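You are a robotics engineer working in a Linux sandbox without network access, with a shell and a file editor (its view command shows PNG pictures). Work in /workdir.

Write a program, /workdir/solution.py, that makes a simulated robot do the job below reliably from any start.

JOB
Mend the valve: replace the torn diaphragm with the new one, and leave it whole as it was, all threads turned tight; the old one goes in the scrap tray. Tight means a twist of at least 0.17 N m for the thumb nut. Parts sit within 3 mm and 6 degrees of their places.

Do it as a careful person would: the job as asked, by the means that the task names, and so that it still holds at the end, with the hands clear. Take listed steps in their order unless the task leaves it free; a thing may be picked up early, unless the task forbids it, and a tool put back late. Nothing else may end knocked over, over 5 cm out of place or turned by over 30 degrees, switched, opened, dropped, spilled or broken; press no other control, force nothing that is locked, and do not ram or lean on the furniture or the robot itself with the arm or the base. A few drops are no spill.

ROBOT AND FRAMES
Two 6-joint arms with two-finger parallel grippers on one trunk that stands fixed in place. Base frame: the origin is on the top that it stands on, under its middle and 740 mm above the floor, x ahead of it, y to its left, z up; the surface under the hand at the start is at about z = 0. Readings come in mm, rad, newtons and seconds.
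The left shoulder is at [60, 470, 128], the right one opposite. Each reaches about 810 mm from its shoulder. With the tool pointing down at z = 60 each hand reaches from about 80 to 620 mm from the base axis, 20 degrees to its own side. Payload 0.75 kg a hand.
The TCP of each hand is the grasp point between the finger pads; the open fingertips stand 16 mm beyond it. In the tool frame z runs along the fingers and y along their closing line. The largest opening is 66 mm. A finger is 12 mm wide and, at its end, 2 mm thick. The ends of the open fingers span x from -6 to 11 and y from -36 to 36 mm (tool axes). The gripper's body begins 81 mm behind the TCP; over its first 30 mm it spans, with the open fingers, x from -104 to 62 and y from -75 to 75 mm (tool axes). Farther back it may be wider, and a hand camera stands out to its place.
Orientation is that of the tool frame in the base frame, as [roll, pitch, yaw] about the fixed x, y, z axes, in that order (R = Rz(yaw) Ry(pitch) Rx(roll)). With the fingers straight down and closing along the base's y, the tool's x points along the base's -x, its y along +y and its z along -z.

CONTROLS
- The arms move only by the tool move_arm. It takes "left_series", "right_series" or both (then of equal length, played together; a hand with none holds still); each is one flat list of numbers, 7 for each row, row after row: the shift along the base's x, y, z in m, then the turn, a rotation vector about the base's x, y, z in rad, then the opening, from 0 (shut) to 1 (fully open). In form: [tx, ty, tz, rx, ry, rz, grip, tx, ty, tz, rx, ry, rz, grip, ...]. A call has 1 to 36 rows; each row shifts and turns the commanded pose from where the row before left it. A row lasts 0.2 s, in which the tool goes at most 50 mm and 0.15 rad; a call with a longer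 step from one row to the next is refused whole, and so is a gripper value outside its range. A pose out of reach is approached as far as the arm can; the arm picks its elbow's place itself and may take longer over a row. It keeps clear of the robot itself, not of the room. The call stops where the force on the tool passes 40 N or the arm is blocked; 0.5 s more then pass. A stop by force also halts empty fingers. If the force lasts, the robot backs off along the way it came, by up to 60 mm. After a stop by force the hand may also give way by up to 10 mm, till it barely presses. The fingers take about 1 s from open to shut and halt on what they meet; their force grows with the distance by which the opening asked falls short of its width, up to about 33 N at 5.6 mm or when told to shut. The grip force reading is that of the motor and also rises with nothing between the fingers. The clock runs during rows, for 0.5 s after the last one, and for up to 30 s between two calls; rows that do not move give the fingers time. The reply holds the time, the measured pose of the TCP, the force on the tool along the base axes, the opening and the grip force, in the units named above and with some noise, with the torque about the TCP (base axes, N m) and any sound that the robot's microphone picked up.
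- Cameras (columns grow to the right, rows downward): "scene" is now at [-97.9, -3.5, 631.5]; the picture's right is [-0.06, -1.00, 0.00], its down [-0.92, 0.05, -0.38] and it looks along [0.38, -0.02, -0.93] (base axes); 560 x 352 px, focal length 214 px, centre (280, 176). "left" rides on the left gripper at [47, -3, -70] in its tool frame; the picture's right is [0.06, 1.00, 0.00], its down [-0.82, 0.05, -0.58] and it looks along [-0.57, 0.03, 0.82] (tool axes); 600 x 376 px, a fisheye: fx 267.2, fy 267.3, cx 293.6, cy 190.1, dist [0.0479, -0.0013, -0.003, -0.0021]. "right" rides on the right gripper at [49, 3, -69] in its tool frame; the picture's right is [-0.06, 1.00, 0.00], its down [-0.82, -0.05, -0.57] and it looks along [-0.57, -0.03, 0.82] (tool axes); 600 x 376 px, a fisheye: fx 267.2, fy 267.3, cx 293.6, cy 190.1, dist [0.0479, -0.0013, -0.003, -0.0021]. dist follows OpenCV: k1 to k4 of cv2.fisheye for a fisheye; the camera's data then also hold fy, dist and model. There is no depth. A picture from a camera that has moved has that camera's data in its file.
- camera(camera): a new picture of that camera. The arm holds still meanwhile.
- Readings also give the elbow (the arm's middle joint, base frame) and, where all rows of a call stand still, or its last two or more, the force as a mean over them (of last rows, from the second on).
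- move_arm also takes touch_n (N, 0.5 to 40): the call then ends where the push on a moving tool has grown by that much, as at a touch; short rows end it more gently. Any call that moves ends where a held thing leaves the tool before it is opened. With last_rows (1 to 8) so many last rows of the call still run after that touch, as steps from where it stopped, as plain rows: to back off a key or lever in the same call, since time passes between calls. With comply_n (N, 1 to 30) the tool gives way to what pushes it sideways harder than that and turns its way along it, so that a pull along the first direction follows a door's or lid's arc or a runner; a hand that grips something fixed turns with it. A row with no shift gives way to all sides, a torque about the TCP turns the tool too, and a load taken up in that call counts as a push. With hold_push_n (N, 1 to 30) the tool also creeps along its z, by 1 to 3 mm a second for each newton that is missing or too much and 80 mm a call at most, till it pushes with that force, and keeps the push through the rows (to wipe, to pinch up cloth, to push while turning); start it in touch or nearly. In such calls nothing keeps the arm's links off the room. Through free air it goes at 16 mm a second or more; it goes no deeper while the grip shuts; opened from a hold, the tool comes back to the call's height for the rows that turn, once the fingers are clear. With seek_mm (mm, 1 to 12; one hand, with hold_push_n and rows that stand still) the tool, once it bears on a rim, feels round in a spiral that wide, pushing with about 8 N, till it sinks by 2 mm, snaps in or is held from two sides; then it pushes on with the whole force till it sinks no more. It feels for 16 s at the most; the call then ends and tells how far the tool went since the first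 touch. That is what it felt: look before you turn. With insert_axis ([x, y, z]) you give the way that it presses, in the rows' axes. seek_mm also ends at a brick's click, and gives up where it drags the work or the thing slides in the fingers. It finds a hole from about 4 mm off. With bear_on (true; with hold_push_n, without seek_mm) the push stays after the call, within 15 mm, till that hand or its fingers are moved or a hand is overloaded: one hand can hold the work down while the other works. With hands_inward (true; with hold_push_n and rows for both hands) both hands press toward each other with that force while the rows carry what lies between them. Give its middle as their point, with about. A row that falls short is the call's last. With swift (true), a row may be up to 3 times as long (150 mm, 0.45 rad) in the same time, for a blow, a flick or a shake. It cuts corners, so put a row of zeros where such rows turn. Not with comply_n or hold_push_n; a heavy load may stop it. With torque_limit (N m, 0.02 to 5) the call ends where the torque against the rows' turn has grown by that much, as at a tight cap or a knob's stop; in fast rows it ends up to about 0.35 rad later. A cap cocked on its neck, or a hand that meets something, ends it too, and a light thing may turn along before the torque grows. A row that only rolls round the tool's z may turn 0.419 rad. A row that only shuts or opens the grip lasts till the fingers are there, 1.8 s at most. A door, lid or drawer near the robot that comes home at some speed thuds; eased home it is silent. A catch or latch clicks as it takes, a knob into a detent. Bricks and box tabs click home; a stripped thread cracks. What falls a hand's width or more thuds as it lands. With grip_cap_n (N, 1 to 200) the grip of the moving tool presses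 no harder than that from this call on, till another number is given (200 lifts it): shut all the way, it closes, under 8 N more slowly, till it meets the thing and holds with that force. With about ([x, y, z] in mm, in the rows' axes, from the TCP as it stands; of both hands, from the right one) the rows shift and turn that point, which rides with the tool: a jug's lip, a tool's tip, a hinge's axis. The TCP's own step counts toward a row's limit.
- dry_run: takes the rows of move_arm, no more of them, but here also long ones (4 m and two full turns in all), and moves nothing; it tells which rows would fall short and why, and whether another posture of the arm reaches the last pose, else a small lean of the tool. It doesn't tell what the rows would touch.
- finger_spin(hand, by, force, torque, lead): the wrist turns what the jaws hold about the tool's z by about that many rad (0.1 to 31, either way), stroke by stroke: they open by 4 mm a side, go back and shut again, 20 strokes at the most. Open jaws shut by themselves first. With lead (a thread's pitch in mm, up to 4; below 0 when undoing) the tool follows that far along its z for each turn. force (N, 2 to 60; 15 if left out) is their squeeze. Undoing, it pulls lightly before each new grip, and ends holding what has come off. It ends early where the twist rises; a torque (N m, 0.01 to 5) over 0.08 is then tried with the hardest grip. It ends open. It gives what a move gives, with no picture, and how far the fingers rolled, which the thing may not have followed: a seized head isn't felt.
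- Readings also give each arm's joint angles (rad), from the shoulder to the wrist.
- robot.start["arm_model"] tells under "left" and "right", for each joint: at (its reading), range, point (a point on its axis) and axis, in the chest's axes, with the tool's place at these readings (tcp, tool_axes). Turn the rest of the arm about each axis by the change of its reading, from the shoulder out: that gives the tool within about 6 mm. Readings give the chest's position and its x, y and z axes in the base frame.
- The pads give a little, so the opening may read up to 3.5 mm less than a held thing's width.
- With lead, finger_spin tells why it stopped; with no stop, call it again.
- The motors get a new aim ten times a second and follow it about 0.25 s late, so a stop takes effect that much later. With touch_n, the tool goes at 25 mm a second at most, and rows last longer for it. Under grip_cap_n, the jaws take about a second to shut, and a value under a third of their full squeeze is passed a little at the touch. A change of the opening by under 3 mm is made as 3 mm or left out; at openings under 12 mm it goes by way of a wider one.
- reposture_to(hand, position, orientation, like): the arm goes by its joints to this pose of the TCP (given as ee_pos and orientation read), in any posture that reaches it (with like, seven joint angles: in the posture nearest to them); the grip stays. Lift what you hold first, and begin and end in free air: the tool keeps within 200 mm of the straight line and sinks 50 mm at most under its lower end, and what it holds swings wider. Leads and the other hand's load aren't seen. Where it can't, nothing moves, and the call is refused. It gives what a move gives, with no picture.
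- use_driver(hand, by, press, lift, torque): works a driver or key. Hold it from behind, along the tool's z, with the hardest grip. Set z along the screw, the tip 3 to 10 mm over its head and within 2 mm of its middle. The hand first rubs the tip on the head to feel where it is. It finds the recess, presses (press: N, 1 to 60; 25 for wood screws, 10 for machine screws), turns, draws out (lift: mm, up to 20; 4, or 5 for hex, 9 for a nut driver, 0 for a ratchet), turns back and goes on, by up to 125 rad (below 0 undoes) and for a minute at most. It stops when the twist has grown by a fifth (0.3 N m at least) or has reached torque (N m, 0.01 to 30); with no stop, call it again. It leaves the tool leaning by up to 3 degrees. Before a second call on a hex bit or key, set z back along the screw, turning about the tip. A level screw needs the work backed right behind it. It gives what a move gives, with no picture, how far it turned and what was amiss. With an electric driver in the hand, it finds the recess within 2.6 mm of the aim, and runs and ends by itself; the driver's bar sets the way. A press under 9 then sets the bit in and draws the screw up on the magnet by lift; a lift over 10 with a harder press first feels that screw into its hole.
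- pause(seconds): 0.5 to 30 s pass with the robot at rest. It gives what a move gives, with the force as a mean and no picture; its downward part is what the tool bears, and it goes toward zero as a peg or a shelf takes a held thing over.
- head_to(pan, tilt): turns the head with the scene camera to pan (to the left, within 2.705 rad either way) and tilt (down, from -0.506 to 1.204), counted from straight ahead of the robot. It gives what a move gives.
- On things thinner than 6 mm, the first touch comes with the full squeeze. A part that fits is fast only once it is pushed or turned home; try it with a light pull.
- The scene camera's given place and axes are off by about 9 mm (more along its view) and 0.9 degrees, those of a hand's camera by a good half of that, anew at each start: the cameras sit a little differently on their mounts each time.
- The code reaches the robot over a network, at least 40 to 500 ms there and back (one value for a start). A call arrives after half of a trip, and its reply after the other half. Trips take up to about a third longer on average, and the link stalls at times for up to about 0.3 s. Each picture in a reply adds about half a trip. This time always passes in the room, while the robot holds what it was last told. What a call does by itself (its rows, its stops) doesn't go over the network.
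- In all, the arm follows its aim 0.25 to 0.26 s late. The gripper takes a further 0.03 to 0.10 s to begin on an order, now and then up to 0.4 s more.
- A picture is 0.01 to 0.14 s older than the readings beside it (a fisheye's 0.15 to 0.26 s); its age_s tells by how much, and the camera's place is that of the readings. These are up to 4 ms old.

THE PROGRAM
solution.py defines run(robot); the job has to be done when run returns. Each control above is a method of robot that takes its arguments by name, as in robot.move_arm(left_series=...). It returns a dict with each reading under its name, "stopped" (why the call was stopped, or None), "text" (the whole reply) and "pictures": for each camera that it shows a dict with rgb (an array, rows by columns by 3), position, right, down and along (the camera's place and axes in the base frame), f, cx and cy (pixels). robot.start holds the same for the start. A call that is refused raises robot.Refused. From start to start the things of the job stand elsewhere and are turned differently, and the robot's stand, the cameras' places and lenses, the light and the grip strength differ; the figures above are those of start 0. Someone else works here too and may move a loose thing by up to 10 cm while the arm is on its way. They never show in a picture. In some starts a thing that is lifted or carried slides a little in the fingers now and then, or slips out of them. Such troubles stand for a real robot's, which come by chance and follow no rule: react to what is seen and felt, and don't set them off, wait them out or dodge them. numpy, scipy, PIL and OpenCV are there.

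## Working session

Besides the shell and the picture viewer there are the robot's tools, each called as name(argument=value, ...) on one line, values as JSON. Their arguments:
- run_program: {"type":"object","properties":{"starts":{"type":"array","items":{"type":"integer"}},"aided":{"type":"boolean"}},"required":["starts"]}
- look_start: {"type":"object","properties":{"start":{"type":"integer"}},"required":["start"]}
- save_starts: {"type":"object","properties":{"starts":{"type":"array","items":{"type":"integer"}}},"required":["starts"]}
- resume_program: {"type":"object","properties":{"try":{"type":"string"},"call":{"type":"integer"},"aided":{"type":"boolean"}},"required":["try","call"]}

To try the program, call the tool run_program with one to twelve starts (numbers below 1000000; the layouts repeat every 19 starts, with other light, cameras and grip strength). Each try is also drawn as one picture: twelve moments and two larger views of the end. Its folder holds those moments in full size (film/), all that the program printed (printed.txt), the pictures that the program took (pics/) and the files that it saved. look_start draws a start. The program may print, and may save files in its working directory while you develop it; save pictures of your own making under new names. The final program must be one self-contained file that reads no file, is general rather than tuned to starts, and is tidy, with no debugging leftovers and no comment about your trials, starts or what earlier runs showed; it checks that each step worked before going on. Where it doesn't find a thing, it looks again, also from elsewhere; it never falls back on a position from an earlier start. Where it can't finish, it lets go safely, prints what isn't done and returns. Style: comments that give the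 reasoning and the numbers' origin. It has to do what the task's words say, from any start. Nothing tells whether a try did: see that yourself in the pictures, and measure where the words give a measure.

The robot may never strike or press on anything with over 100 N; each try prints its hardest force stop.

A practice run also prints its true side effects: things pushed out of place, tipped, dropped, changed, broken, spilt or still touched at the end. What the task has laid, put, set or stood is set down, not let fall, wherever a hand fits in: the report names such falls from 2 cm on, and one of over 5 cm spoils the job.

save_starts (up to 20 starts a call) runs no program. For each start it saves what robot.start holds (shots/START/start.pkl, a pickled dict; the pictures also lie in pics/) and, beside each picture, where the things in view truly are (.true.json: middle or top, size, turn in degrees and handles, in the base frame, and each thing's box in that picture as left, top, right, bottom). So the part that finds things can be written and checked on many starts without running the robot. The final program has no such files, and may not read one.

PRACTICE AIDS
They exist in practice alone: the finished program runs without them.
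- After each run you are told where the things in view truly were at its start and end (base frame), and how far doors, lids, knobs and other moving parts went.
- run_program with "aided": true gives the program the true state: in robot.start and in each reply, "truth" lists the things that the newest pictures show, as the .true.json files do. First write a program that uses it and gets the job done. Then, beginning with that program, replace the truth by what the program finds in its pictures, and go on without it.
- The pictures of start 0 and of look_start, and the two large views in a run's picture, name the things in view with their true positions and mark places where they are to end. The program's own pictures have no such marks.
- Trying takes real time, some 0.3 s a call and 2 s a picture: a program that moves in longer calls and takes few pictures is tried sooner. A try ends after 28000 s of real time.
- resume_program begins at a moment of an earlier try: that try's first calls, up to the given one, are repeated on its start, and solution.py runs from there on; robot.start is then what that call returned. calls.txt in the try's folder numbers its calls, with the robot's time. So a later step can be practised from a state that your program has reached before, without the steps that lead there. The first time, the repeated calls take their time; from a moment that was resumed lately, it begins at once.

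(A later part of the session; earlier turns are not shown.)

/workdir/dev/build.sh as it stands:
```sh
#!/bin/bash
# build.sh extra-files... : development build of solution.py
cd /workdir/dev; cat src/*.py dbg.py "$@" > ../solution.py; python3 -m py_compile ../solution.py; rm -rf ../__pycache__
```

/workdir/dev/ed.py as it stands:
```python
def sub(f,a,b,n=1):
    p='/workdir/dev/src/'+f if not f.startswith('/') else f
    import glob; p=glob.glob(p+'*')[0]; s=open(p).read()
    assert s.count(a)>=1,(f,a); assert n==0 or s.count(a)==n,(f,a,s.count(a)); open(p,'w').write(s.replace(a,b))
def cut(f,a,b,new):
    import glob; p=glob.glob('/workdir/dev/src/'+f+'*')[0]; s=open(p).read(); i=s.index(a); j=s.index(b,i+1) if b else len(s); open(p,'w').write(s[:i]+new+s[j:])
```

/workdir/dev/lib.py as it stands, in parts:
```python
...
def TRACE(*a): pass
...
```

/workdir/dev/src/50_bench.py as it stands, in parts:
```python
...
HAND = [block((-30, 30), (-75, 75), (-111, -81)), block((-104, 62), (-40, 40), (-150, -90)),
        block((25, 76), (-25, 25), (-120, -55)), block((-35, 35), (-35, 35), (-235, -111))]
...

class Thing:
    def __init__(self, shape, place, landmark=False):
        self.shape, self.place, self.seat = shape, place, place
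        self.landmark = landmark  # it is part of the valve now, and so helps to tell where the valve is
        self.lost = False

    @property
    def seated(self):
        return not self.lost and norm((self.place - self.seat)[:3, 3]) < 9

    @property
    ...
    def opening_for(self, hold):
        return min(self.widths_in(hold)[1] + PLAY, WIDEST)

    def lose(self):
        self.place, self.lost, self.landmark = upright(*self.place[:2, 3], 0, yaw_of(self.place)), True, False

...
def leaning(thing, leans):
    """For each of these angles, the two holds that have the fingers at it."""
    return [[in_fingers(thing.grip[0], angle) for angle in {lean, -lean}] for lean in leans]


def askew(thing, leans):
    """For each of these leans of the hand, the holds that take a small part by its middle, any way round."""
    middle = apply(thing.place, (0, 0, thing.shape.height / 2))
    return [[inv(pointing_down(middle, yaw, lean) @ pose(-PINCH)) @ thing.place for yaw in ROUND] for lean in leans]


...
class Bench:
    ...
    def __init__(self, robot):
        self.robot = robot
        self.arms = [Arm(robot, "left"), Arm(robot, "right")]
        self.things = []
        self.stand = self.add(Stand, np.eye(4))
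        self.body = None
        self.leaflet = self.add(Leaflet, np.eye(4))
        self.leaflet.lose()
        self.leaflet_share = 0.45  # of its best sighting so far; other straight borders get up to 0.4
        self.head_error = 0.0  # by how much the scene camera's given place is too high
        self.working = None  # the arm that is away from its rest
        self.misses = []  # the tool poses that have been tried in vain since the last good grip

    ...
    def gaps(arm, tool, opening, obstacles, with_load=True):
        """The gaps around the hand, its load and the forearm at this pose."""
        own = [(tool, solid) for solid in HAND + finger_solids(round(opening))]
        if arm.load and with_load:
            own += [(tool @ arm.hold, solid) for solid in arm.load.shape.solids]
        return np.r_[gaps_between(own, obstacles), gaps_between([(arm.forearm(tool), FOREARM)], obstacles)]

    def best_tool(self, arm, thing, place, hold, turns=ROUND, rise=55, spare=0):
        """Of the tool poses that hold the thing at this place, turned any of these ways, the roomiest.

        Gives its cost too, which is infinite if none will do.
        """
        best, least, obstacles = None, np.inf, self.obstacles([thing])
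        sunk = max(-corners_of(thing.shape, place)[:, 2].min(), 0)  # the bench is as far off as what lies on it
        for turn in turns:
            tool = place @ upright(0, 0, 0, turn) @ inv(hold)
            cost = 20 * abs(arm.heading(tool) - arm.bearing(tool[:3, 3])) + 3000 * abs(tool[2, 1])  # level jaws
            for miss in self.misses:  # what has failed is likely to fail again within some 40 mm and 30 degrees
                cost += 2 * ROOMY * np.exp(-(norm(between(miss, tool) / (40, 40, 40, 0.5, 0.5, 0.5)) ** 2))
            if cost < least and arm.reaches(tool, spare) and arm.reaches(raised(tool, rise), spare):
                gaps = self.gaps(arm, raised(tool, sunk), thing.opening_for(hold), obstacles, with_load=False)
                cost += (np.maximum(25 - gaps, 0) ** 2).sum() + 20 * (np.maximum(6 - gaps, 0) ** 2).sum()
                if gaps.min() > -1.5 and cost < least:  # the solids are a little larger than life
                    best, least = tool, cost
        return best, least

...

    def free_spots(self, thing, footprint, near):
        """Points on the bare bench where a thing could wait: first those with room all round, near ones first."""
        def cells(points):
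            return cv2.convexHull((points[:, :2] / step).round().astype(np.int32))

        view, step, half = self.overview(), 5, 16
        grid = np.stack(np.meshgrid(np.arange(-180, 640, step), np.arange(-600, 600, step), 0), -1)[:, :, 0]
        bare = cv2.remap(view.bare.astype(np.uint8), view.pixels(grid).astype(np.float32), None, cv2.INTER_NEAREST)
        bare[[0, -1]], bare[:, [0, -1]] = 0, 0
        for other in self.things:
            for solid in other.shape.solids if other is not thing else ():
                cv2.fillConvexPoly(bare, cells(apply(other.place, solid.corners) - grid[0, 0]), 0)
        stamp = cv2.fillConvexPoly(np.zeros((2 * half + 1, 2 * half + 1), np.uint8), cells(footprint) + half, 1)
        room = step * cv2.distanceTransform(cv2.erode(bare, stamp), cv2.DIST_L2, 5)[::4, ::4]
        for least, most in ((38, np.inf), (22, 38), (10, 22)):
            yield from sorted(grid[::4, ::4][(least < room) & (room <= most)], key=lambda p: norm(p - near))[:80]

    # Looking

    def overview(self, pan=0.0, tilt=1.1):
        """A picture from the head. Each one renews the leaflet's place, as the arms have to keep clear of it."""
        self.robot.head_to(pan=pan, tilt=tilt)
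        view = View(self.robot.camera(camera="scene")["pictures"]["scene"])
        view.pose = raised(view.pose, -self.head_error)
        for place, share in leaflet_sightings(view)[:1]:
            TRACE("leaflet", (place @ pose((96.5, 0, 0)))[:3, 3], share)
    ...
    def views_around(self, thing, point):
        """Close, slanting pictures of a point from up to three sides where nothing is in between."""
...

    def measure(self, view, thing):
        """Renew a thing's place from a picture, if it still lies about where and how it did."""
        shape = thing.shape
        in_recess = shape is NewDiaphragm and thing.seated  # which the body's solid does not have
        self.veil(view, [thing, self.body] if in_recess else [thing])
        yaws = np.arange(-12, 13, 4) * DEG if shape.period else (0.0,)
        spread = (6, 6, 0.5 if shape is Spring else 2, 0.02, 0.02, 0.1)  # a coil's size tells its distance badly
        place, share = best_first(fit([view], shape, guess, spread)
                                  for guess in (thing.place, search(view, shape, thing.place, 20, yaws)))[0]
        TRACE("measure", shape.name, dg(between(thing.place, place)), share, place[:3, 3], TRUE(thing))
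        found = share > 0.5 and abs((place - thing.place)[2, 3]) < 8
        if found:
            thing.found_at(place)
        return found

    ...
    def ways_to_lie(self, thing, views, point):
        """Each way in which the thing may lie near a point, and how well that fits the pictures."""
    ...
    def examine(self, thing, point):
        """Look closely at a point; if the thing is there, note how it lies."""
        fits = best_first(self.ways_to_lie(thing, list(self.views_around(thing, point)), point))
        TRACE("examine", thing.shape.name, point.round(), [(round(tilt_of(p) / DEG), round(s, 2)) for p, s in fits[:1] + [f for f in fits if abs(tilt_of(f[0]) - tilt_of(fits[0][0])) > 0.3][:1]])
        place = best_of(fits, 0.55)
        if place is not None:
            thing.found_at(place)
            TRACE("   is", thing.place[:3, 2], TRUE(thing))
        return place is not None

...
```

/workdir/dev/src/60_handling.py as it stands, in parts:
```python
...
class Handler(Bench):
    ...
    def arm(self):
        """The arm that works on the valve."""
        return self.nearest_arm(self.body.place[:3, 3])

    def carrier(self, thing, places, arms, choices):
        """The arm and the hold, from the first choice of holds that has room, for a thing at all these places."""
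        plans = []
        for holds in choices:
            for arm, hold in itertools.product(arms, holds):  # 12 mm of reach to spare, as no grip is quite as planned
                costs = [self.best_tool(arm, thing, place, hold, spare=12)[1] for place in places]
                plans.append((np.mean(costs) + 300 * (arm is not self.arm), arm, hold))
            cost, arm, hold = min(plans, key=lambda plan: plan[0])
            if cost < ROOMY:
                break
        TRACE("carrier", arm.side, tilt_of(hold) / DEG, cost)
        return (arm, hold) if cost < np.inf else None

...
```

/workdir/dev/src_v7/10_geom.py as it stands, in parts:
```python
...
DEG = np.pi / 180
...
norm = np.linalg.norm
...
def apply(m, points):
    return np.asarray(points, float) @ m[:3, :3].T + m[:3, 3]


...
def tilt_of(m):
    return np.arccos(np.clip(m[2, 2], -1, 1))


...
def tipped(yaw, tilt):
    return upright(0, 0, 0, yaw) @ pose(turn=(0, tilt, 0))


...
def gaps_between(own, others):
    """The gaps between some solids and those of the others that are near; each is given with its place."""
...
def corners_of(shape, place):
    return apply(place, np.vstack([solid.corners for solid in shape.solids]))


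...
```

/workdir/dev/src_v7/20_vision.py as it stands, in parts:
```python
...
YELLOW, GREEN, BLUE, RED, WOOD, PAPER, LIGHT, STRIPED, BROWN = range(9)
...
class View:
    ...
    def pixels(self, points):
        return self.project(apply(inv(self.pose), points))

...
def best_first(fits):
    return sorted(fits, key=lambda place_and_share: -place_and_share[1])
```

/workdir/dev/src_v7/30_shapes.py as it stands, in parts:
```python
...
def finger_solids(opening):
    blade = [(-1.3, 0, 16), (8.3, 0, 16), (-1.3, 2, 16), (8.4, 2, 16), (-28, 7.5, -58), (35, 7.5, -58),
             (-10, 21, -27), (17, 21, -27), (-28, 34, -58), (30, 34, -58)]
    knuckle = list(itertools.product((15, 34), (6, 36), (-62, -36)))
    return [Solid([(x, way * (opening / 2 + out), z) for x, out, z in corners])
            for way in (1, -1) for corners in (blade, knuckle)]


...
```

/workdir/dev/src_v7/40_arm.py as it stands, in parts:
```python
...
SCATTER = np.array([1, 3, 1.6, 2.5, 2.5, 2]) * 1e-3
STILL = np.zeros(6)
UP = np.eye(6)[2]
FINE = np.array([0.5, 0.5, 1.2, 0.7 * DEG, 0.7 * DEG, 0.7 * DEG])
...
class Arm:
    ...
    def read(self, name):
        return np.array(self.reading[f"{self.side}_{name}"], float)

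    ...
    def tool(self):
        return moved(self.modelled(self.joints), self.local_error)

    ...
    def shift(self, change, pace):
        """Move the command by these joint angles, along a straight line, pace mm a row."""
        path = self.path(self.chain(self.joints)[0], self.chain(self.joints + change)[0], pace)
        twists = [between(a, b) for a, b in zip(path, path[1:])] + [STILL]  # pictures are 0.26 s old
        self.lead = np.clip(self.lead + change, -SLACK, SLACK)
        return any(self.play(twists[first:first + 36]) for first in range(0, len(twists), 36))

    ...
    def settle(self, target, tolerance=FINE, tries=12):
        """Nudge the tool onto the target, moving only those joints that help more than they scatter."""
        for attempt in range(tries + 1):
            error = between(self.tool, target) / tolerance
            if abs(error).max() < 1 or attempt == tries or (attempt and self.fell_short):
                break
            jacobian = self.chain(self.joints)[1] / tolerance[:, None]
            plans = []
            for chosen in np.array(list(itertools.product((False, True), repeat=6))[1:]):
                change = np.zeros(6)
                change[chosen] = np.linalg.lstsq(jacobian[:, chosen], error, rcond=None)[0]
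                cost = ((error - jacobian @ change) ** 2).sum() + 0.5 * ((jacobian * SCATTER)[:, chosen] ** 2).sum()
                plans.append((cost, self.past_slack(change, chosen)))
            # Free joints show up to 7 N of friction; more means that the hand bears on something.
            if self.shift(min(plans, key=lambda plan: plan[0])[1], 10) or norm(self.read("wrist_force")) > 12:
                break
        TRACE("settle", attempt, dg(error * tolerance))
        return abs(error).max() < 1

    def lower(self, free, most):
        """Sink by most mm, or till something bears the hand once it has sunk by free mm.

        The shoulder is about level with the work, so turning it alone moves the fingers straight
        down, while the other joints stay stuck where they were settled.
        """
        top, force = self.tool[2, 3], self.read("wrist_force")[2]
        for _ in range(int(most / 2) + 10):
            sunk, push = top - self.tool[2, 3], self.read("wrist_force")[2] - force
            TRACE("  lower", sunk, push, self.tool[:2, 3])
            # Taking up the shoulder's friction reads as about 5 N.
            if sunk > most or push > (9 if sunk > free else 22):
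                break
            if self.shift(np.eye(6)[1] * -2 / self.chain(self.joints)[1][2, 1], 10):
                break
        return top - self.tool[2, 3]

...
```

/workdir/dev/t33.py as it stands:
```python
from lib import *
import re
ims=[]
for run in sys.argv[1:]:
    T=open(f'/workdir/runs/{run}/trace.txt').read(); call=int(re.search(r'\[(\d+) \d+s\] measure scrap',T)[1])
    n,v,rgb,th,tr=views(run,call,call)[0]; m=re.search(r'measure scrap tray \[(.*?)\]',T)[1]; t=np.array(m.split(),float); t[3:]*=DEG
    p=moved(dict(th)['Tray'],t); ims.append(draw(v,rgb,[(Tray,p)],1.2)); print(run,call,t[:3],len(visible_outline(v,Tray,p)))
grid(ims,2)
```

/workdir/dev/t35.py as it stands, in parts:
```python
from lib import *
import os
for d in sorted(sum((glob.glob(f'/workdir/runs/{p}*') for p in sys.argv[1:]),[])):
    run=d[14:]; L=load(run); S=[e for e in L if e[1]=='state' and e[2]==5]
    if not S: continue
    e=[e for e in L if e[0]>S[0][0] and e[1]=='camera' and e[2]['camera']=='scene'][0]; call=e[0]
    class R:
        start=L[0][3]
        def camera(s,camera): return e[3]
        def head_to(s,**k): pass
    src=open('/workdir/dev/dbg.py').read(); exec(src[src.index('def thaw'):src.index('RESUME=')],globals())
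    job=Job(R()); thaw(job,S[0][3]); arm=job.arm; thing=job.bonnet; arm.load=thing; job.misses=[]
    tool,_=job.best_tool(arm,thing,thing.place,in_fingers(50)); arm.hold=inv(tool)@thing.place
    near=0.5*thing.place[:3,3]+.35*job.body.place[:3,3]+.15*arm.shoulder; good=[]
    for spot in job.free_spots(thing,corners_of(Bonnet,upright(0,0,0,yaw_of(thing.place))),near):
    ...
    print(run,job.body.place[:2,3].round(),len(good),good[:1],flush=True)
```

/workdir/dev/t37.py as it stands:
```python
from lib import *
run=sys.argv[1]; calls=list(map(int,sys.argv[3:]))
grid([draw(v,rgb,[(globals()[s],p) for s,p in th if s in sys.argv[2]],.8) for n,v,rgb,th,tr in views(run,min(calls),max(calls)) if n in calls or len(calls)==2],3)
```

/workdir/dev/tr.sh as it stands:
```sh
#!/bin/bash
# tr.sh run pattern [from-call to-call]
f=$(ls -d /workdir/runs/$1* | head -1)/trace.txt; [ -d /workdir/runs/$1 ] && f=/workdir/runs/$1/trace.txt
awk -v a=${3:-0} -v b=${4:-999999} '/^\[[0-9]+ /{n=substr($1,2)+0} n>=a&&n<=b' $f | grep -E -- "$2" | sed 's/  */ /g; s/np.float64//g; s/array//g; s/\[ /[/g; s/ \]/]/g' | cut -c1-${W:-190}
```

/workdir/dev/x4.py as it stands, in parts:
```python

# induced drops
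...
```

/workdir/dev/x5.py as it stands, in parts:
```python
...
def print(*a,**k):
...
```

View /workdir/m.png

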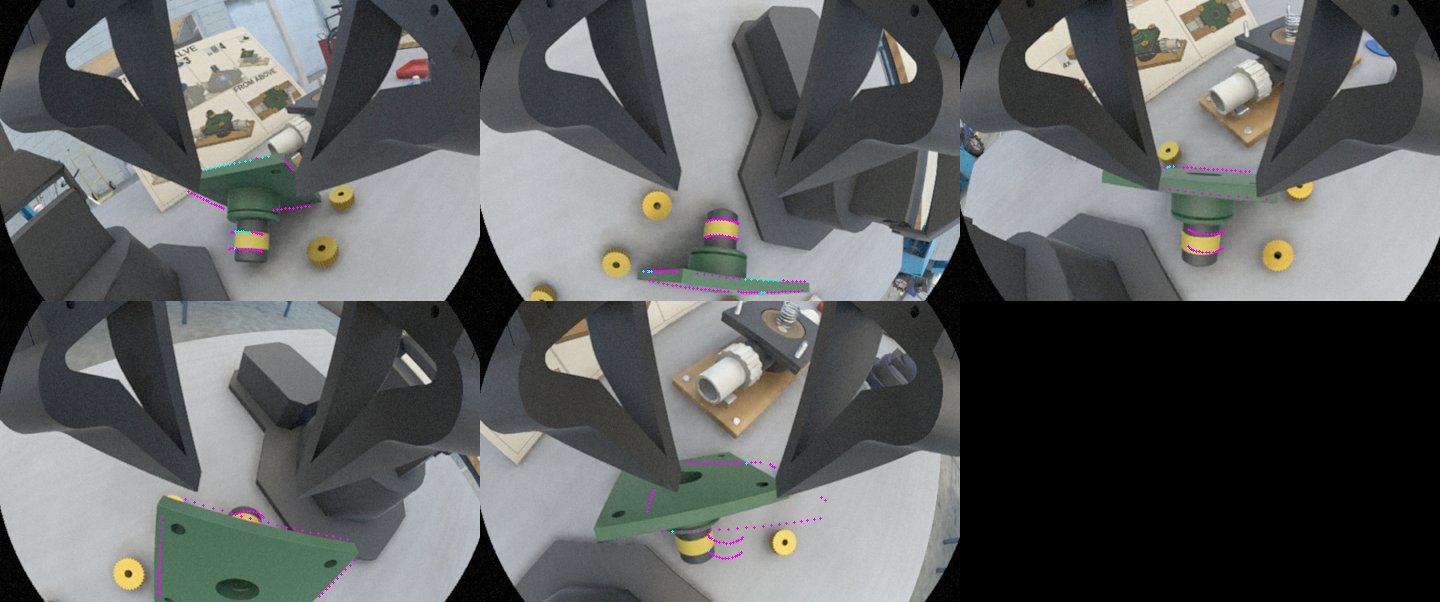

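```bash
cd /workdir/dev && cat > e5.py <<'E'
from ed import *
sub('40','''        top, force = self.tool[2, 3], self.read("wrist_force")[2]
''','''        top, force = self.tool[2, 3], min(self.read("wrist_force")[2], FRICTION)
''')
sub('40','''            # Free joints show up to 7 N of friction; more means that the hand bears on something.
            if self.shift(min(plans, key=lambda plan: plan[0])[1], 10) or norm(self.read("wrist_force")) > 12:
                break
''','''            stopped = self.shift(min(plans, key=lambda plan: plan[0])[1], 10)
            if stopped or norm(self.read("wrist_force")) > FRICTION + 5:  # the hand bears on something
                break
''')
sub('40','STILL = np.zeros(6)\n','FRICTION = 7.0  # N, the most of it that shows in the force on a free hand\nSTILL = np.zeros(6)\n')
sub('50','''    def lose(self):
''','''    def fits_hand(self, hold):
        """Whether the open hand gets into this hold without meeting another part of the thing."""
        hand = [(np.eye(4), solid) for solid in HAND + finger_solids(round(self.opening_for(hold)))]
        return gaps_between(hand, [(hold, solid) for solid in self.shape.solids]).min() > -OVERSIZE

    def lose(self):
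''')
sub('50','''if gaps.min() > -1.5 and cost < least:  # the solids are a little larger than life''','''if gaps.min() > -OVERSIZE and cost < least:''')
sub('50','PINCH = ','OVERSIZE = 1.5  # two solids together are about this much larger than life\nPINCH = ')
sub('60','''            for arm, hold in itertools.product(arms, holds):  # 12 mm of reach to spare, as no grip is quite as planned
''','''            for arm, hold in itertools.product(arms, filter(thing.fits_hand, holds)):
                # 12 mm of reach to spare, as no grip is quite as planned.
''')
sub('60','''        plans = []
        for holds in choices:''','''        plans = [(np.inf, None, None)]
        for holds in choices:''')
sub('60','TRACE("carrier", arm.side, tilt_of(hold) / DEG, cost)','TRACE("carrier", arm and arm.side, arm and tilt_of(hold) / DEG, cost)')
sub('50','''        fits = best_first(self.ways_to_lie(thing, list(self.views_around(thing, point)), point))
''','''        views = list(self.views_around(thing, point))
        for other in self.things:  # its neighbours may have been knocked, and the fingers have to pass between
            loose = not (other.lost or other.seated or other in (thing, self.stand, self.leaflet))
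            if loose and norm(other.place[:3, 3] - point) < other.shape.radius + thing.shape.radius + 40:
                any(self.measure(view, other, 0.75) for view in views)
        fits = best_first(self.ways_to_lie(thing, views, point))
''')
sub('50','def measure(self, view, thing):','def measure(self, view, thing, least_share=0.5):')
sub('50','found = share > 0.5 and','found = share > least_share and')
cut('50','    def free_spots(','    # Looking','''    def free_spots(self, thing, footprint, near):
        """Points on the bare bench where a held thing could wait: first those with room all round, near ones first."""
        def cells(points, size=CELL):
            return cv2.convexHull((points[:, :2] / size).round().astype(np.int32))

        def on_bench(mask):
            return cv2.remap(mask.astype(np.uint8), view.pixels(GRID).astype(np.float32), None, cv2.INTER_NEAREST)

        # The arm and its load hide some of the bench, so what was bare before still is, unless a part shows there.
        view = self.overview()
        parts = (np.max(view.classes[:WOOD], axis=0) > 0.5).astype(np.uint8)
        load = cv2.fillConvexPoly(0 * parts, cells(view.pixels(corners_of(thing.shape, thing.place)), 1), 1)
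        self.bare |= on_bench(view.bare)
        bare = self.bare & on_bench(parts <= cv2.dilate(load, np.ones((13, 13), np.uint8)))
        bare[[0, -1]], bare[:, [0, -1]] = 0, 0
        for other in self.things:
            for solid in other.shape.solids if other is not thing else ():
                cv2.fillConvexPoly(bare, cells(apply(other.place, solid.corners) - GRID[0, 0]), 0)
        half = int(abs(footprint[:, :2]).max() / CELL) + 1
        stamp = cv2.fillConvexPoly(np.zeros((2 * half + 1, 2 * half + 1), np.uint8), cells(footprint) + half, 1)
        room = CELL * cv2.distanceTransform(cv2.erode(bare, stamp), cv2.DIST_L2, 5)[::4, ::4]
        for least, most in ((38, np.inf), (22, 38), (10, 22)):
            yield from sorted(GRID[::4, ::4][(least < room) & (room <= most)], key=lambda p: norm(p - near))[:80]

''')
sub('50','''

class Thing:''','''CELL = 5
GRID = np.stack(np.meshgrid(np.arange(-180, 640, CELL), np.arange(-600, 600, CELL), 0), -1)[:, :, 0]  # within reach


class Thing:''')
sub('50','[::3]\nCELL','[::3]\nCELL') if 0 else None
sub('50','''        self.working = None  # the arm''','''        self.bare = np.zeros(GRID.shape[:2], np.uint8)  # where the bench's top has been seen
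        self.working = None  # the arm''')
E
python3 e5.py && sed -n 1,24p src/50_bench.py && python3 final.py && cat > t38.py <<'E'
from lib import *
for shape,tilt in ((Nut,0),(Nut,180),(Spring,0),(Bonnet,0),(NewDiaphragm,0),(NewDiaphragm,140)):
    t=Thing(shape,tipped(0,tilt*DEG)); print(shape.name,tilt,[a for a in range(0,181,7) if not all(map(t.fits_hand,leaning(t,[a*DEG])[0]))])
for shape in (Nut,Spring):
  for tilt in (47,90):
    t=Thing(shape,tipped(0,tilt*DEG)); print([sum(map(t.fits_hand,h)) for h in askew(t,np.array([0,20,40,-30])*DEG)])
E
python3 t38.py; python3 t35.py 040_start50[18] 041_start522
```

```text
# ------------------------------------------------------------------- bench

# The hand behind the fingers, in the tool frame: rail, housing, camera and wrist.
HAND = [block((-30, 30), (-75, 75), (-111, -81)), block((-104, 62), (-40, 40), (-150, -90)),
        block((25, 76), (-25, 25), (-120, -55)), block((-35, 35), (-35, 35), (-235, -111))]
FOREARM = block((-LIMB, 0), (-35, 35), (-30, 30))
TOP = block((-1000, 1000), (-1000, 1000), (-100, 0))
OVERSIZE = 1.5  # two solids together are about this much larger than life
PINCH = np.array([3.3, 0, 13.5])  # the pads meet at their ends; this is the middle of that patch in the tool frame
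PAD_GIVE = 1.35  # the opening reads this much less than what is held
PLAY = 12.0  # the fingers open by this much more than what they go around
ROOMY = 3000  # a tool pose costs less than this if nothing but the top under the part is within some 10 mm
BERTH = 25.0  # the room that a travelling hand leaves to the robot's fixed parts
ROUND = np.arange(0, 360, 15) * DEG
COMPASS = np.c_[np.cos(ROUND), np.sin(ROUND), 0 * ROUND][::3]
CELL = 5
GRID = np.stack(np.meshgrid(np.arange(-180, 640, CELL), np.arange(-600, 600, CELL), 0), -1)[:, :, 0]  # within reach


class Thing:
    def __init__(self, shape, place, landmark=False):
        self.shape, self.place, self.seat = shape, place, place
        self.landmark = landmark  # it is part of the valve now, and so helps to tell where the valve is
        self.lost = False
1971 lines; long: []
thumb nut 0 []
thumb nut 180 []
spring 0 []
bonnet 0 [98, 105, 112, 119, 126, 133, 140, 147, 154, 161, 168, 175]
new diaphragm 0 [77, 84, 91, 98, 105, 112, 119, 126, 133, 140, 147, 154, 161, 168, 175]
new diaphragm 140 []
[np.int64(24), np.int64(24), np.int64(24), np.int64(24)]
[np.int64(24), np.int64(24), np.int64(24), np.int64(24)]
[np.int64(24), np.int64(24), np.int64(24), np.int64(24)]
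[np.int64(24), np.int64(24), np.int64(24), np.int64(24)]
040_start501 [140.  93.] 35 [array([-80, 140])]
040_start508 [151. 139.] 17 [array([-80, 140])]
041_start522 [154. 108.] 13 [array([-80, 160])]
```

```bash
cd /workdir/dev && rm -rf src_v7 && cp -r src src_v7 && ./build.sh x4.py
```

```text
(no output)
```

run_program(starts=[603,607,608,609,610,611,612,614])

```text
start 603: the program ran to its end; ended at 3482 s after 2281 calls; force stops 0; side effects: none; picture: runs/046_start603/film.png
truly, at the start (base frame, mm): new diaphragm middle [243.0, -24.0, 12.0], turned -25.0 degrees; valve bonnet middle [160.0, 150.0, 106.0], turned -90.0 degrees; thumb nut middle [118.0, 192.0, 85.0], turned -90.0 degrees; thumb nut middle [202.0, 192.0, 85.0], turned -90.0 degrees; thumb nut middle [118.0, 108.0, 85.0], turned -90.0 degrees; thumb nut middle [202.0, 108.0, 85.0], turned -90.0 degrees; scrap tray top [130.0, -180.0, 4.0], turned -90.0 degrees; leaflet middle [363.0, 319.0, 133.0], turned -100.0 degrees
truly, at the end (base frame, mm): new diaphragm middle [243.0, -24.0, 12.0], turned -25.0 degrees; valve spring middle [333.0, 136.0, 13.0], turned -23.0 degrees; valve bonnet middle [-75.0, 203.0, 36.0], turned -90.0 degrees; thumb nut middle [46.0, 270.0, 8.0], turned -128.0 degrees; thumb nut middle [178.0, 347.0, 8.0], turned -68.0 degrees; thumb nut middle [44.0, 183.0, 8.0], turned -85.0 degrees; thumb nut middle [42.0, 123.0, 8.0], turned 82.0 degrees; torn diaphragm middle [160.0, 151.0, 76.0], turned -89.0 degrees; scrap tray top [130.0, -180.0, 4.0], turned -90.0 degrees; leaflet middle [363.0, 319.0, 133.0], turned -100.0 degrees
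Trying again: the spring slipped out of the fingers.
Trying again: the spring slipped out of the fingers.
Trying again: the spring slipped out of the fingers.
Trying again: the spring is nowhere to be seen.
Trying again: the spring is nowhere to be seen.
Trying again: the spring is nowhere to be seen.
Trying again: the spring is nowhere to be seen.
Trying again: the spring is nowhere to be seen.
Trying again: the spring is nowhere to be seen.
FAILED in step 6 Trouble('the spring is nowhere to be seen')

start 607: the program ran to its end; ended at 781 s after 461 calls; force stops 0; side effects: none; picture: runs/046_start607/film.png
truly, at the start (base frame, mm): new diaphragm middle [154.0, -58.0, 12.0], turned -20.0 degrees; valve bonnet middle [210.0, 150.0, 106.0], turned -90.0 degrees; thumb nut middle [168.0, 192.0, 85.0], turned -90.0 degrees; thumb nut middle [252.0, 192.0, 85.0], turned -90.0 degrees; thumb nut middle [168.0, 108.0, 85.0], turned -90.0 degrees; thumb nut middle [252.0, 108.0, 85.0], turned -90.0 degrees; scrap tray top [180.0, -180.0, 4.0], turned -90.0 degrees; leaflet middle [466.0, 85.0, 133.0], turned -82.0 degrees; scrap tray middle [180.0, -180.0, 11.0], turned -90.0 degrees
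truly, at the end (base frame, mm): new diaphragm middle [154.0, -58.0, 12.0], turned -20.0 degrees; valve bonnet middle [210.0, 150.0, 106.0], turned -90.0 degrees; thumb nut middle [168.0, 192.0, 86.0], turned -90.0 degrees; thumb nut middle [142.0, 392.0, 12.0], turned -45.0 degrees; thumb nut middle [94.0, 174.0, 8.0], turned -84.0 degrees; thumb nut middle [252.0, 108.0, 86.0], turned -90.0 degrees; scrap tray top [180.0, -180.0, 4.0], turned -90.0 degrees
Trying again: the thumb nut slipped out of the fingers.
Trying again: the thumb nut slipped out of the fingers.
Trying again: the left arm cannot go that way.
Trying again: the left arm cannot go that way.
Trying again: the fingers did not get hold of the thumb nut.
Trying again: the fingers did not get hold of the thumb nut.
Trying again: the left arm cannot go that way.
Trying again: the fingers did not get hold of the thumb nut.
Trying again: the left arm cannot go that way.
FAILED in step 2 NoWay('the left arm cannot go that way')

start 608: the program ran to its end; ended at 3107 s after 1830 calls; force stops 0; side effects: none; picture: runs/046_start608/film.png
truly, at the start (base frame, mm): new diaphragm middle [143.0, 216.0, 12.0], turned 10.0 degrees; valve bonnet middle [260.0, 100.0, 106.0], turned -90.0 degrees; thumb nut middle [218.0, 142.0, 85.0], turned -90.0 degrees; thumb nut middle [302.0, 142.0, 85.0], turned -90.0 degrees; thumb nut middle [218.0, 58.0, 85.0], turned -90.0 degrees; thumb nut middle [302.0, 58.0, 85.0], turned -90.0 degrees; scrap tray top [227.0, -143.0, 4.0], turned -54.0 degrees; leaflet middle [495.0, 97.0, 133.0], turned -92.0 degrees
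truly, at the end (base frame, mm): valve bonnet middle [261.0, 100.0, 106.0], turned -90.0 degrees; thumb nut middle [218.0, 142.0, 86.0], turned -67.0 degrees; thumb nut middle [302.0, 142.0, 86.0], turned 71.0 degrees; thumb nut middle [218.0, 58.0, 86.0], turned 10.0 degrees; thumb nut middle [302.0, 58.0, 86.0], turned -103.0 degrees; torn diaphragm middle [229.0, -142.0, 16.0], turned 96.0 degrees; scrap tray top [227.0, -144.0, 4.0], turned -54.0 degrees
Trying again: the thumb nut slipped out of the fingers.
Trying again: the thumb nut slipped out of the fingers.
Trying again: the bonnet slipped out of the fingers.
Trying again: the new diaphragm slipped out of the fingers.
Trying again: the new diaphragm slipped out of the fingers.
Trying again: the bonnet slipped out of the fingers.
Trying again: the thumb nut slipped out of the fingers.
ALL DONE

start 609: the program ran to its end; ended at 3348 s after 1995 calls; force stops 0; side effects: valve torn was dropped, not set down; picture: runs/046_start609/film.png
truly, at the start (base frame, mm): new diaphragm middle [101.0, -89.0, 12.0], turned 87.0 degrees; valve bonnet middle [210.0, 50.0, 106.0], turned -90.0 degrees; thumb nut middle [168.0, 92.0, 85.0], turned -90.0 degrees; thumb nut middle [252.0, 92.0, 85.0], turned -90.0 degrees; thumb nut middle [168.0, 8.0, 85.0], turned -90.0 degrees; thumb nut middle [252.0, 8.0, 85.0], turned -90.0 degrees; scrap tray top [151.0, -244.0, 4.0], turned 60.0 degrees; leaflet middle [458.0, 190.0, 133.0], turned -77.0 degrees; scrap tray middle [151.0, -244.0, 11.0], turned 60.0 degrees
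truly, at the end (base frame, mm): valve bonnet middle [209.0, 50.0, 106.0], turned -90.0 degrees; thumb nut middle [168.0, 92.0, 86.0], turned -160.0 degrees; thumb nut middle [252.0, 92.0, 86.0], turned -93.0 degrees; thumb nut middle [168.0, 8.0, 86.0], turned -77.0 degrees; thumb nut middle [252.0, 8.0, 86.0], turned -109.0 degrees; torn diaphragm middle [148.0, -250.0, 16.0], turned -109.0 degrees; scrap tray top [150.0, -246.0, 4.0], turned 60.0 degrees; scrap tray middle [150.0, -246.0, 11.0], turned 60.0 degrees; leaflet middle [458.0, 190.0, 133.0], turned -77.0 degrees
Trying again: the spring slipped out of the fingers.
Trying again: the torn diaphragm slipped out of the fingers.
Trying again: the thumb nut slipped out of the fingers.
ALL DONE

start 610: the program ran to its end; ended at 2737 s after 1934 calls; force stops 0; side effects: none; picture: runs/046_start610/film.png
truly, at the start (base frame, mm): new diaphragm middle [33.0, 138.0, 12.0], turned 1.0 degrees; valve bonnet middle [210.0, 150.0, 106.0], turned -90.0 degrees; thumb nut middle [168.0, 192.0, 85.0], turned -90.0 degrees; thumb nut middle [252.0, 192.0, 85.0], turned -90.0 degrees; thumb nut middle [168.0, 108.0, 85.0], turned -90.0 degrees; thumb nut middle [252.0, 108.0, 85.0], turned -90.0 degrees; scrap tray top [180.0, -180.0, 4.0], turned -90.0 degrees; leaflet middle [452.0, 220.0, 133.0], turned -87.0 degrees; scrap tray middle [180.0, -180.0, 11.0], turned -90.0 degrees
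truly, at the end (base frame, mm): valve bonnet middle [209.0, 149.0, 106.0], turned -90.0 degrees; thumb nut middle [168.0, 192.0, 86.0], turned 33.0 degrees; thumb nut middle [252.0, 192.0, 86.0], turned -125.0 degrees; thumb nut middle [168.0, 108.0, 86.0], turned -77.0 degrees; thumb nut middle [252.0, 108.0, 86.0], turned -122.0 degrees; torn diaphragm middle [179.0, -178.0, 16.0], turned 58.0 degrees; scrap tray top [180.0, -180.0, 4.0], turned -90.0 degrees; leaflet middle [452.0, 220.0, 133.0], turned -87.0 degrees
Trying again: the thumb nut slipped out of the fingers.
Trying again: the thumb nut slipped out of the fingers.
Trying again: the thumb nut slipped out of the fingers.
Trying again: the fingers did not get hold of the thumb nut.
Trying again: the fingers did not get hold of the thumb nut.
Trying again: the spring slipped out of the fingers.
Trying again: the bonnet slipped out of the fingers.
Trying again: the thumb nut slipped out of the fingers.
Trying again: the thumb nut slipped out of the fingers.
ALL DONE

start 611: the program ran to its end; ended at 3062 s after 2124 calls; force stops 0; side effects: none; picture: runs/046_start611/film.png
truly, at the start (base frame, mm): new diaphragm middle [313.0, -44.0, 12.0], turned 87.0 degrees; valve bonnet middle [90.0, -150.0, 106.0], turned 90.0 degrees; thumb nut middle [132.0, -192.0, 85.0], turned 90.0 degrees; thumb nut middle [48.0, -192.0, 85.0], turned 90.0 degrees; thumb nut middle [132.0, -108.0, 85.0], turned 90.0 degrees; thumb nut middle [48.0, -108.0, 85.0], turned 90.0 degrees; scrap tray top [120.0, 180.0, 4.0], turned 90.0 degrees
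truly, at the end (base frame, mm): valve bonnet middle [89.0, -151.0, 106.0], turned 90.0 degrees; thumb nut middle [132.0, -192.0, 86.0], turned -51.0 degrees; thumb nut middle [48.0, -192.0, 86.0], turned 101.0 degrees; thumb nut middle [132.0, -108.0, 86.0], turned 136.0 degrees; thumb nut middle [48.0, -108.0, 86.0], turned 91.0 degrees; torn diaphragm middle [120.0, 181.0, 16.0], turned -56.0 degrees; scrap tray top [120.0, 180.0, 4.0], turned 90.0 degrees
Trying again: the thumb nut slipped out of the fingers.
Trying again: the bonnet slipped out of the fingers.
Trying again: the torn diaphragm slipped out of the fingers.
Trying again: the spring slipped out of the fingers.
Trying again: the spring does not come to stand upright.
Trying again: the thumb nut slipped out of the fingers.
Trying again: the thumb nut slipped out of the fingers.
ALL DONE

start 612: the program ran to its end; ended at 2421 s after 1855 calls; force stops 1, the hardest at 40 N; side effects: none; picture: runs/046_start612/film.png
truly, at the start (base frame, mm): new diaphragm middle [257.0, -30.0, 12.0], turned -120.0 degrees; valve bonnet middle [210.0, 150.0, 106.0], turned -90.0 degrees; thumb nut middle [168.0, 192.0, 85.0], turned -90.0 degrees; thumb nut middle [252.0, 192.0, 85.0], turned -90.0 degrees; thumb nut middle [168.0, 108.0, 85.0], turned -90.0 degrees; thumb nut middle [252.0, 108.0, 85.0], turned -90.0 degrees; scrap tray top [180.0, -180.0, 4.0], turned -90.0 degrees; leaflet middle [408.0, 258.0, 133.0], turned -96.0 degrees; scrap tray middle [180.0, -180.0, 11.0], turned -90.0 degrees
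truly, at the end (base frame, mm): new diaphragm middle [257.0, -30.0, 12.0], turned -120.0 degrees; valve spring middle [188.0, 357.0, 10.0], turned -26.0 degrees; valve bonnet middle [-20.0, 204.0, 36.0], turned -91.0 degrees; thumb nut middle [100.0, 126.0, 8.0], turned -39.0 degrees; thumb nut middle [99.0, 270.0, 8.0], turned -69.0 degrees; thumb nut middle [98.0, 187.0, 8.0], turned -99.0 degrees; thumb nut middle [100.0, 67.0, 8.0], turned -62.0 degrees; torn diaphragm middle [210.0, 151.0, 76.0], turned -90.0 degrees; scrap tray top [180.0, -180.0, 4.0], turned -90.0 degrees; leaflet middle [408.0, 258.0, 133.0], turned -96.0 degrees
Trying again: the thumb nut slipped out of the fingers.
Trying again: the thumb nut slipped out of the fingers.
Trying again: the spring slipped out of the fingers.
Trying again: the spring does not come to stand upright.
Trying again: the spring does not come to stand upright.
Trying again: the spring slipped out of the fingers.
Trying again: the fingers did not get hold of the spring.
Trying again: the spring slipped out of the fingers.
Trying again: the spring is not where it was.
Trying again: the fingers did not get hold of the spring.
Trying again: the spring slipped out of the fingers.
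FAILED in step 6 Trouble('the fingers did not get hold of the spring')

start 614: the program ran to its end; ended at 2616 s after 1698 calls; force stops 0; side effects: none; picture: runs/046_start614/film.png
truly, at the start (base frame, mm): new diaphragm middle [114.0, 117.0, 12.0], turned -58.0 degrees; valve bonnet middle [310.0, 150.0, 106.0], turned -90.0 degrees; thumb nut middle [268.0, 192.0, 85.0], turned -90.0 degrees; thumb nut middle [352.0, 192.0, 85.0], turned -90.0 degrees; thumb nut middle [268.0, 108.0, 85.0], turned -90.0 degrees; thumb nut middle [352.0, 108.0, 85.0], turned -90.0 degrees; scrap tray top [324.0, -69.0, 4.0], turned -133.0 degrees; leaflet middle [547.0, 110.0, 133.0], turned -92.0 degrees
truly, at the end (base frame, mm): valve bonnet middle [310.0, 150.0, 106.0], turned -91.0 degrees; thumb nut middle [268.0, 192.0, 86.0], turned -63.0 degrees; thumb nut middle [352.0, 192.0, 86.0], turned -128.0 degrees; thumb nut middle [268.0, 108.0, 86.0], turned -76.0 degrees; thumb nut middle [352.0, 108.0, 86.0], turned 168.0 degrees; torn diaphragm middle [321.0, -74.0, 16.0], turned 103.0 degrees; scrap tray top [324.0, -70.0, 4.0], turned -133.0 degrees
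Trying again: the thumb nut slipped out of the fingers.
Trying again: the thumb nut slipped out of the fingers.
Trying again: the bonnet slipped out of the fingers.
Trying again: the torn diaphragm slipped out of the fingers.
Trying again: the thumb nut is not where it was.
ALL DONE
```

```bash
cd /workdir/dev && F='INDUCED|TROUBLE|hold|closed|carrier|examine|measure|heard|lower'; W=140 ./tr.sh 046_start609 '.' | awk '/STEP 7 /,/STEP 8 /' | grep -E "$F"; echo; F='INDUCED|TROUBLE|hold|closed|examine|heard|passed'; W=140 ./tr.sh 046_start612 '.' | awk '/STEP 6 /,/XXX/' | grep -E "$F" | head -48
```

```text
[773 1299s] carrier right 172.0 1145.226
[785 1324s] closed torn diaphragm 10.4 [-0.8 -2.1 -0.5] [0.24 -0.67 -0.72 0.03 0.03 0.04]
[787 1327s] hold torn diaphragm [-0.11 0.04 -0.22 -0.71 1.58 -0.66] 0.764 [5.67 0.02 26.64] 
[790 1333s] reply move_arm {'heard': 'thud'}
[790 1333s] INDUCED torn diaphragm [130.14 -280.56 98.49]
[791 1335s] TROUBLE the torn diaphragm slipped out of the fingers
[811 1372s] measure scrap tray [-5.16 1.22 -0.38 0.21 0.09 -0.09] 1.0 [154.16 -247.45 -0.38] 
[811 1372s] examine torn diaphragm [147. -250. 0.] [(0, (0.92)), (140, (0.19))]
[813 1384s] carrier right 180.0 543.649
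[817 1392s] measure torn diaphragm [-0.31 -0.61 -0.08 -0.11 0.57 0.] 0.986 [147.09 -249.35 3.11] 
[820 1398s] closed torn diaphragm 10.4 [0. -0.4 2.8] [0.61 0.2 1.2 0.47 0.01 -0.08]
[822 1401s] hold torn diaphragm [-0.51 0.14 0.11 1.1 0.42 0.01] 0.961 [2.42 0.19 25.43] 
[826 1406s] hold torn diaphragm [-0.09 0.01 0.41 0.06 0.65 -0.] 0.98 [2.34 0.2 25.84] 
[826 1406s] measure scrap tray [-5.61 0.71 -0.67 0.03 -0.07 0.09] 1.0 [153.94 -248.26 -0.67] 
[832 1414s] lower 0.0 0.0 [154.48 -246.51]
[833 1416s] lower 1.172 -1.0 [154.49 -247.4]
[834 1417s] lower 2.977 0.0 [154.09 -247.72]
[835 1419s] lower 5.949 -1.0 [153.35 -248.63]
[836 1420s] lower 8.237 -0.4 [152.24 -248.91]
[837 1421s] lower 8.337 5.6 [152.24 -248.91]
[838 1423s] lower 8.638 9.5 [152.38 -248.93]
[842 1428s] measure torn diaphragm [0.18 -0.71 -0.93 -0.07 0.34 0.] 1.0 [150.43 -253.36 3.07] 

[780 1080s] closed spring 19.8 [0.6 -1.4 0.9] [-0.19 0.93 0.86 -0.09 -0.42 -0.26]
[782 1082s] hold spring [-1. -0.38 2.91 -0.42 0.09 -0.] 0.707 [2.13 -0.3 29.09] 
[786 1086s] INDUCED spring [204.28 193.58 102.64]
[787 1087s] TROUBLE the spring slipped out of the fingers
[810 1112s] examine spring [251. 125. 70.] [(116, (0.55)), (65, (0.5))]
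[819 1131s] examine spring [207. 160. 70.] [(0, (0.87))]
[827 1151s] closed spring 19.2 [0. 1.2 -0.3] [0.17 1.02 0.41 -0.07 0.2 -0.46]
[829 1153s] hold spring [-0.99 -0.54 0.3 -1.01 0.07 0.01] 0.826 [2.52 -0.53 27.27] 
[836 1160s] hold spring [0.52 0.49 0.69 0.54 -0.18 -0.] 1.0 [3.04 -0.04 27.95] 
[852 1176s] closed spring 19.2 [-0.2 0.7 1.1] [-0.79 -0.44 -0.86 0.13 0.03 -0.17]
[854 1178s] hold spring [-1.01 -0.18 1.49 -0.82 -0.04 -0.09] 0.933 [0.85 -0.17 30.14] 
[860 1183s] hold spring [0.41 0.21 -0.91 -0.06 0.32 -0.01] 0.774 [1.25 0.04 29.23] 
[876 1199s] closed spring 20.2 [0.5 -0.1 2.7] [-0.23 0.41 -0.86 -0.17 0.34 -0.47]
[878 1202s] hold spring [-1.94 -0.12 1.41 0.49 -0.77 0.06] 0.9 [0.11 -0.12 30.] 
[884 1207s] hold spring [-0.16 -0.09 0.03 0.4 0.23 0.05] 0.9 [-0.05 -0.22 30.03] 
[901 1224s] closed spring 20.2 [-0.5 0.8 5.3] [1.16 -0.35 1.11 0.09 -0.46 -0.18]
[903 1227s] hold spring [-3.07 -0.03 0.91 0.34 -0.97 0.05] 0.929 [-1.63 0.14 27.65] 
[909 1231s] hold spring [-0.26 -0.12 0.43 -0.79 0.84 -0.11] 0.938 [-1.89 0.02 28.08] 
[928 1252s] closed spring 19.2 [-0.3 0.1 1.] [-0.53 -0.03 -0.21 0.18 0.17 0.05]
[930 1255s] hold spring [-1.14 -0.01 0.69 -0.04 -0.29 -0.] 0.929 [0.8 -0.03 28.31] 
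[938 1263s] hold spring [-0.83 -0.14 1.52 -0.48 -0.7 -0.06] 0.929 [-0.03 -0.17 29.84] 
[955 1280s] closed spring 20.2 [-1.4 0.5 4.8] [0.7 -0.08 0.1 -0.18 -0.23 -0.29]
[957 1282s] hold spring [-1.76 -0.09 2.32 -1.41 0.63 -0.18] 0.939 [-0.44 -0.05 30.27] 
[963 1287s] hold spring [-0.18 -0.08 0.36 -0.59 0.03 -0.07] 0.848 [-0.62 -0.13 30.63] 
[980 1303s] closed spring 19.2 [0.7 -0.9 7.9] [-1.07 -0.9 -0.97 -0.32 0.23 0.29]
[982 1306s] hold spring [-1.95 -0.16 2.17 0.76 -1.37 0.1] 0.893 [-0.51 -0.22 30.73] 
[988 1311s] hold spring [0.49 -0.2 -1.75 0.52 0.45 0.08] 0.897 [-0.03 -0.42 28.98] 
[998 1321s] TROUBLE the spring does not come to stand upright
[1007 1331s] closed spring 20.2 [0. -0.9 3.3] [0.55 -0.38 0.16 -0.32 -0.08 -0.21]
[1009 1334s] hold spring [-2.56 -0.28 2.83 -0.71 -1.58 -0.1] 0.879 [-1.65 -0.3 31.03] 
[1015 1338s] hold spring [0.44 -0.06 -1.43 -0.74 1.15 -0.11] 0.824 [-1.21 -0.36 29.6] 
[1033 1356s] closed spring 20.2 [0.3 -1.6 0.6] [0.86 -0.14 1.56 0.16 -0.24 -0.17]
[1035 1359s] hold spring [-2.16 -0.28 3.37 -1.76 0.27 -0.22] 0.939 [-1.14 -0.27 29.24] 
[1041 1363s] hold spring [-0. 0.21 -0.33 -0.32 -0.64 -0.03] 0.939 [-1.14 -0.06 28.91] 
[1058 1381s] closed spring 20.5 [0.6 -1.1 2.6] [0.69 -1.31 0.04 -0.47 -0.17 -0.13]
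[1060 1383s] hold spring [-3.22 -0.32 3.19 -1.76 -0.87 -0.24] 0.906 [-2.69 -0.28 30.83] 
[1066 1387s] hold spring [0.2 0.19 -0.53 -0.51 -0.1 -0.07] 0.871 [-2.49 -0.09 30.3] 
[1084 1404s] closed spring 20.5 [-0.1 -1. 3.8] [0.19 0.05 0.77 0.21 -0.21 0.2]
[1086 1407s] hold spring [-1.6 -0.16 3.72 -0.58 -1.83 -0.08] 0.906 [-0.35 -0.15 30.32] 
[1092 1412s] hold spring [-0.09 -0.05 0.25 -1.03 -0.47 -0.16] 0.794 [-0.44 -0.2 30.57] 
[1109 1429s] closed spring 19.8 [0. 0.7 2.8] [-0.28 -0.31 0.02 0.24 0.06 0.05]
[1111 1432s] hold spring [-2.28 -0.09 3.46 -1.36 -0.98 -0.18] 0.853 [-0.83 -0.09 31.84] 
[1117 1437s] hold spring [1.28 0.01 -3.41 0.44 0.85 0.05] 0.848 [0.45 -0.07 28.42] 
[1136 1457s] closed spring 20.2 [-0.2 1.2 3.5] [-1.15 -0.88 -0.69 -0.17 0.32 -0.28]
[1138 1460s] hold spring [-1.07 -0.2 1.14 -0.81 0.42 -0.1] 0.853 [0.48 -0.22 29.52] 
[1144 1464s] hold spring [-0.06 0.09 0.35 -0.46 0.48 -0.05] 1.0 [0.42 -0.13 29.87] 
[1166 1487s] closed spring 19.2 [0.2 0.3 1.2] [0.54 -0.75 2.14 -0.2 -0.3 -0.05]
[1168 1490s] hold spring [-0.68 -0.14 -0.34 0.68 -0.03 0.09] 0.889 [0.6 -0.11 25.56] 
```

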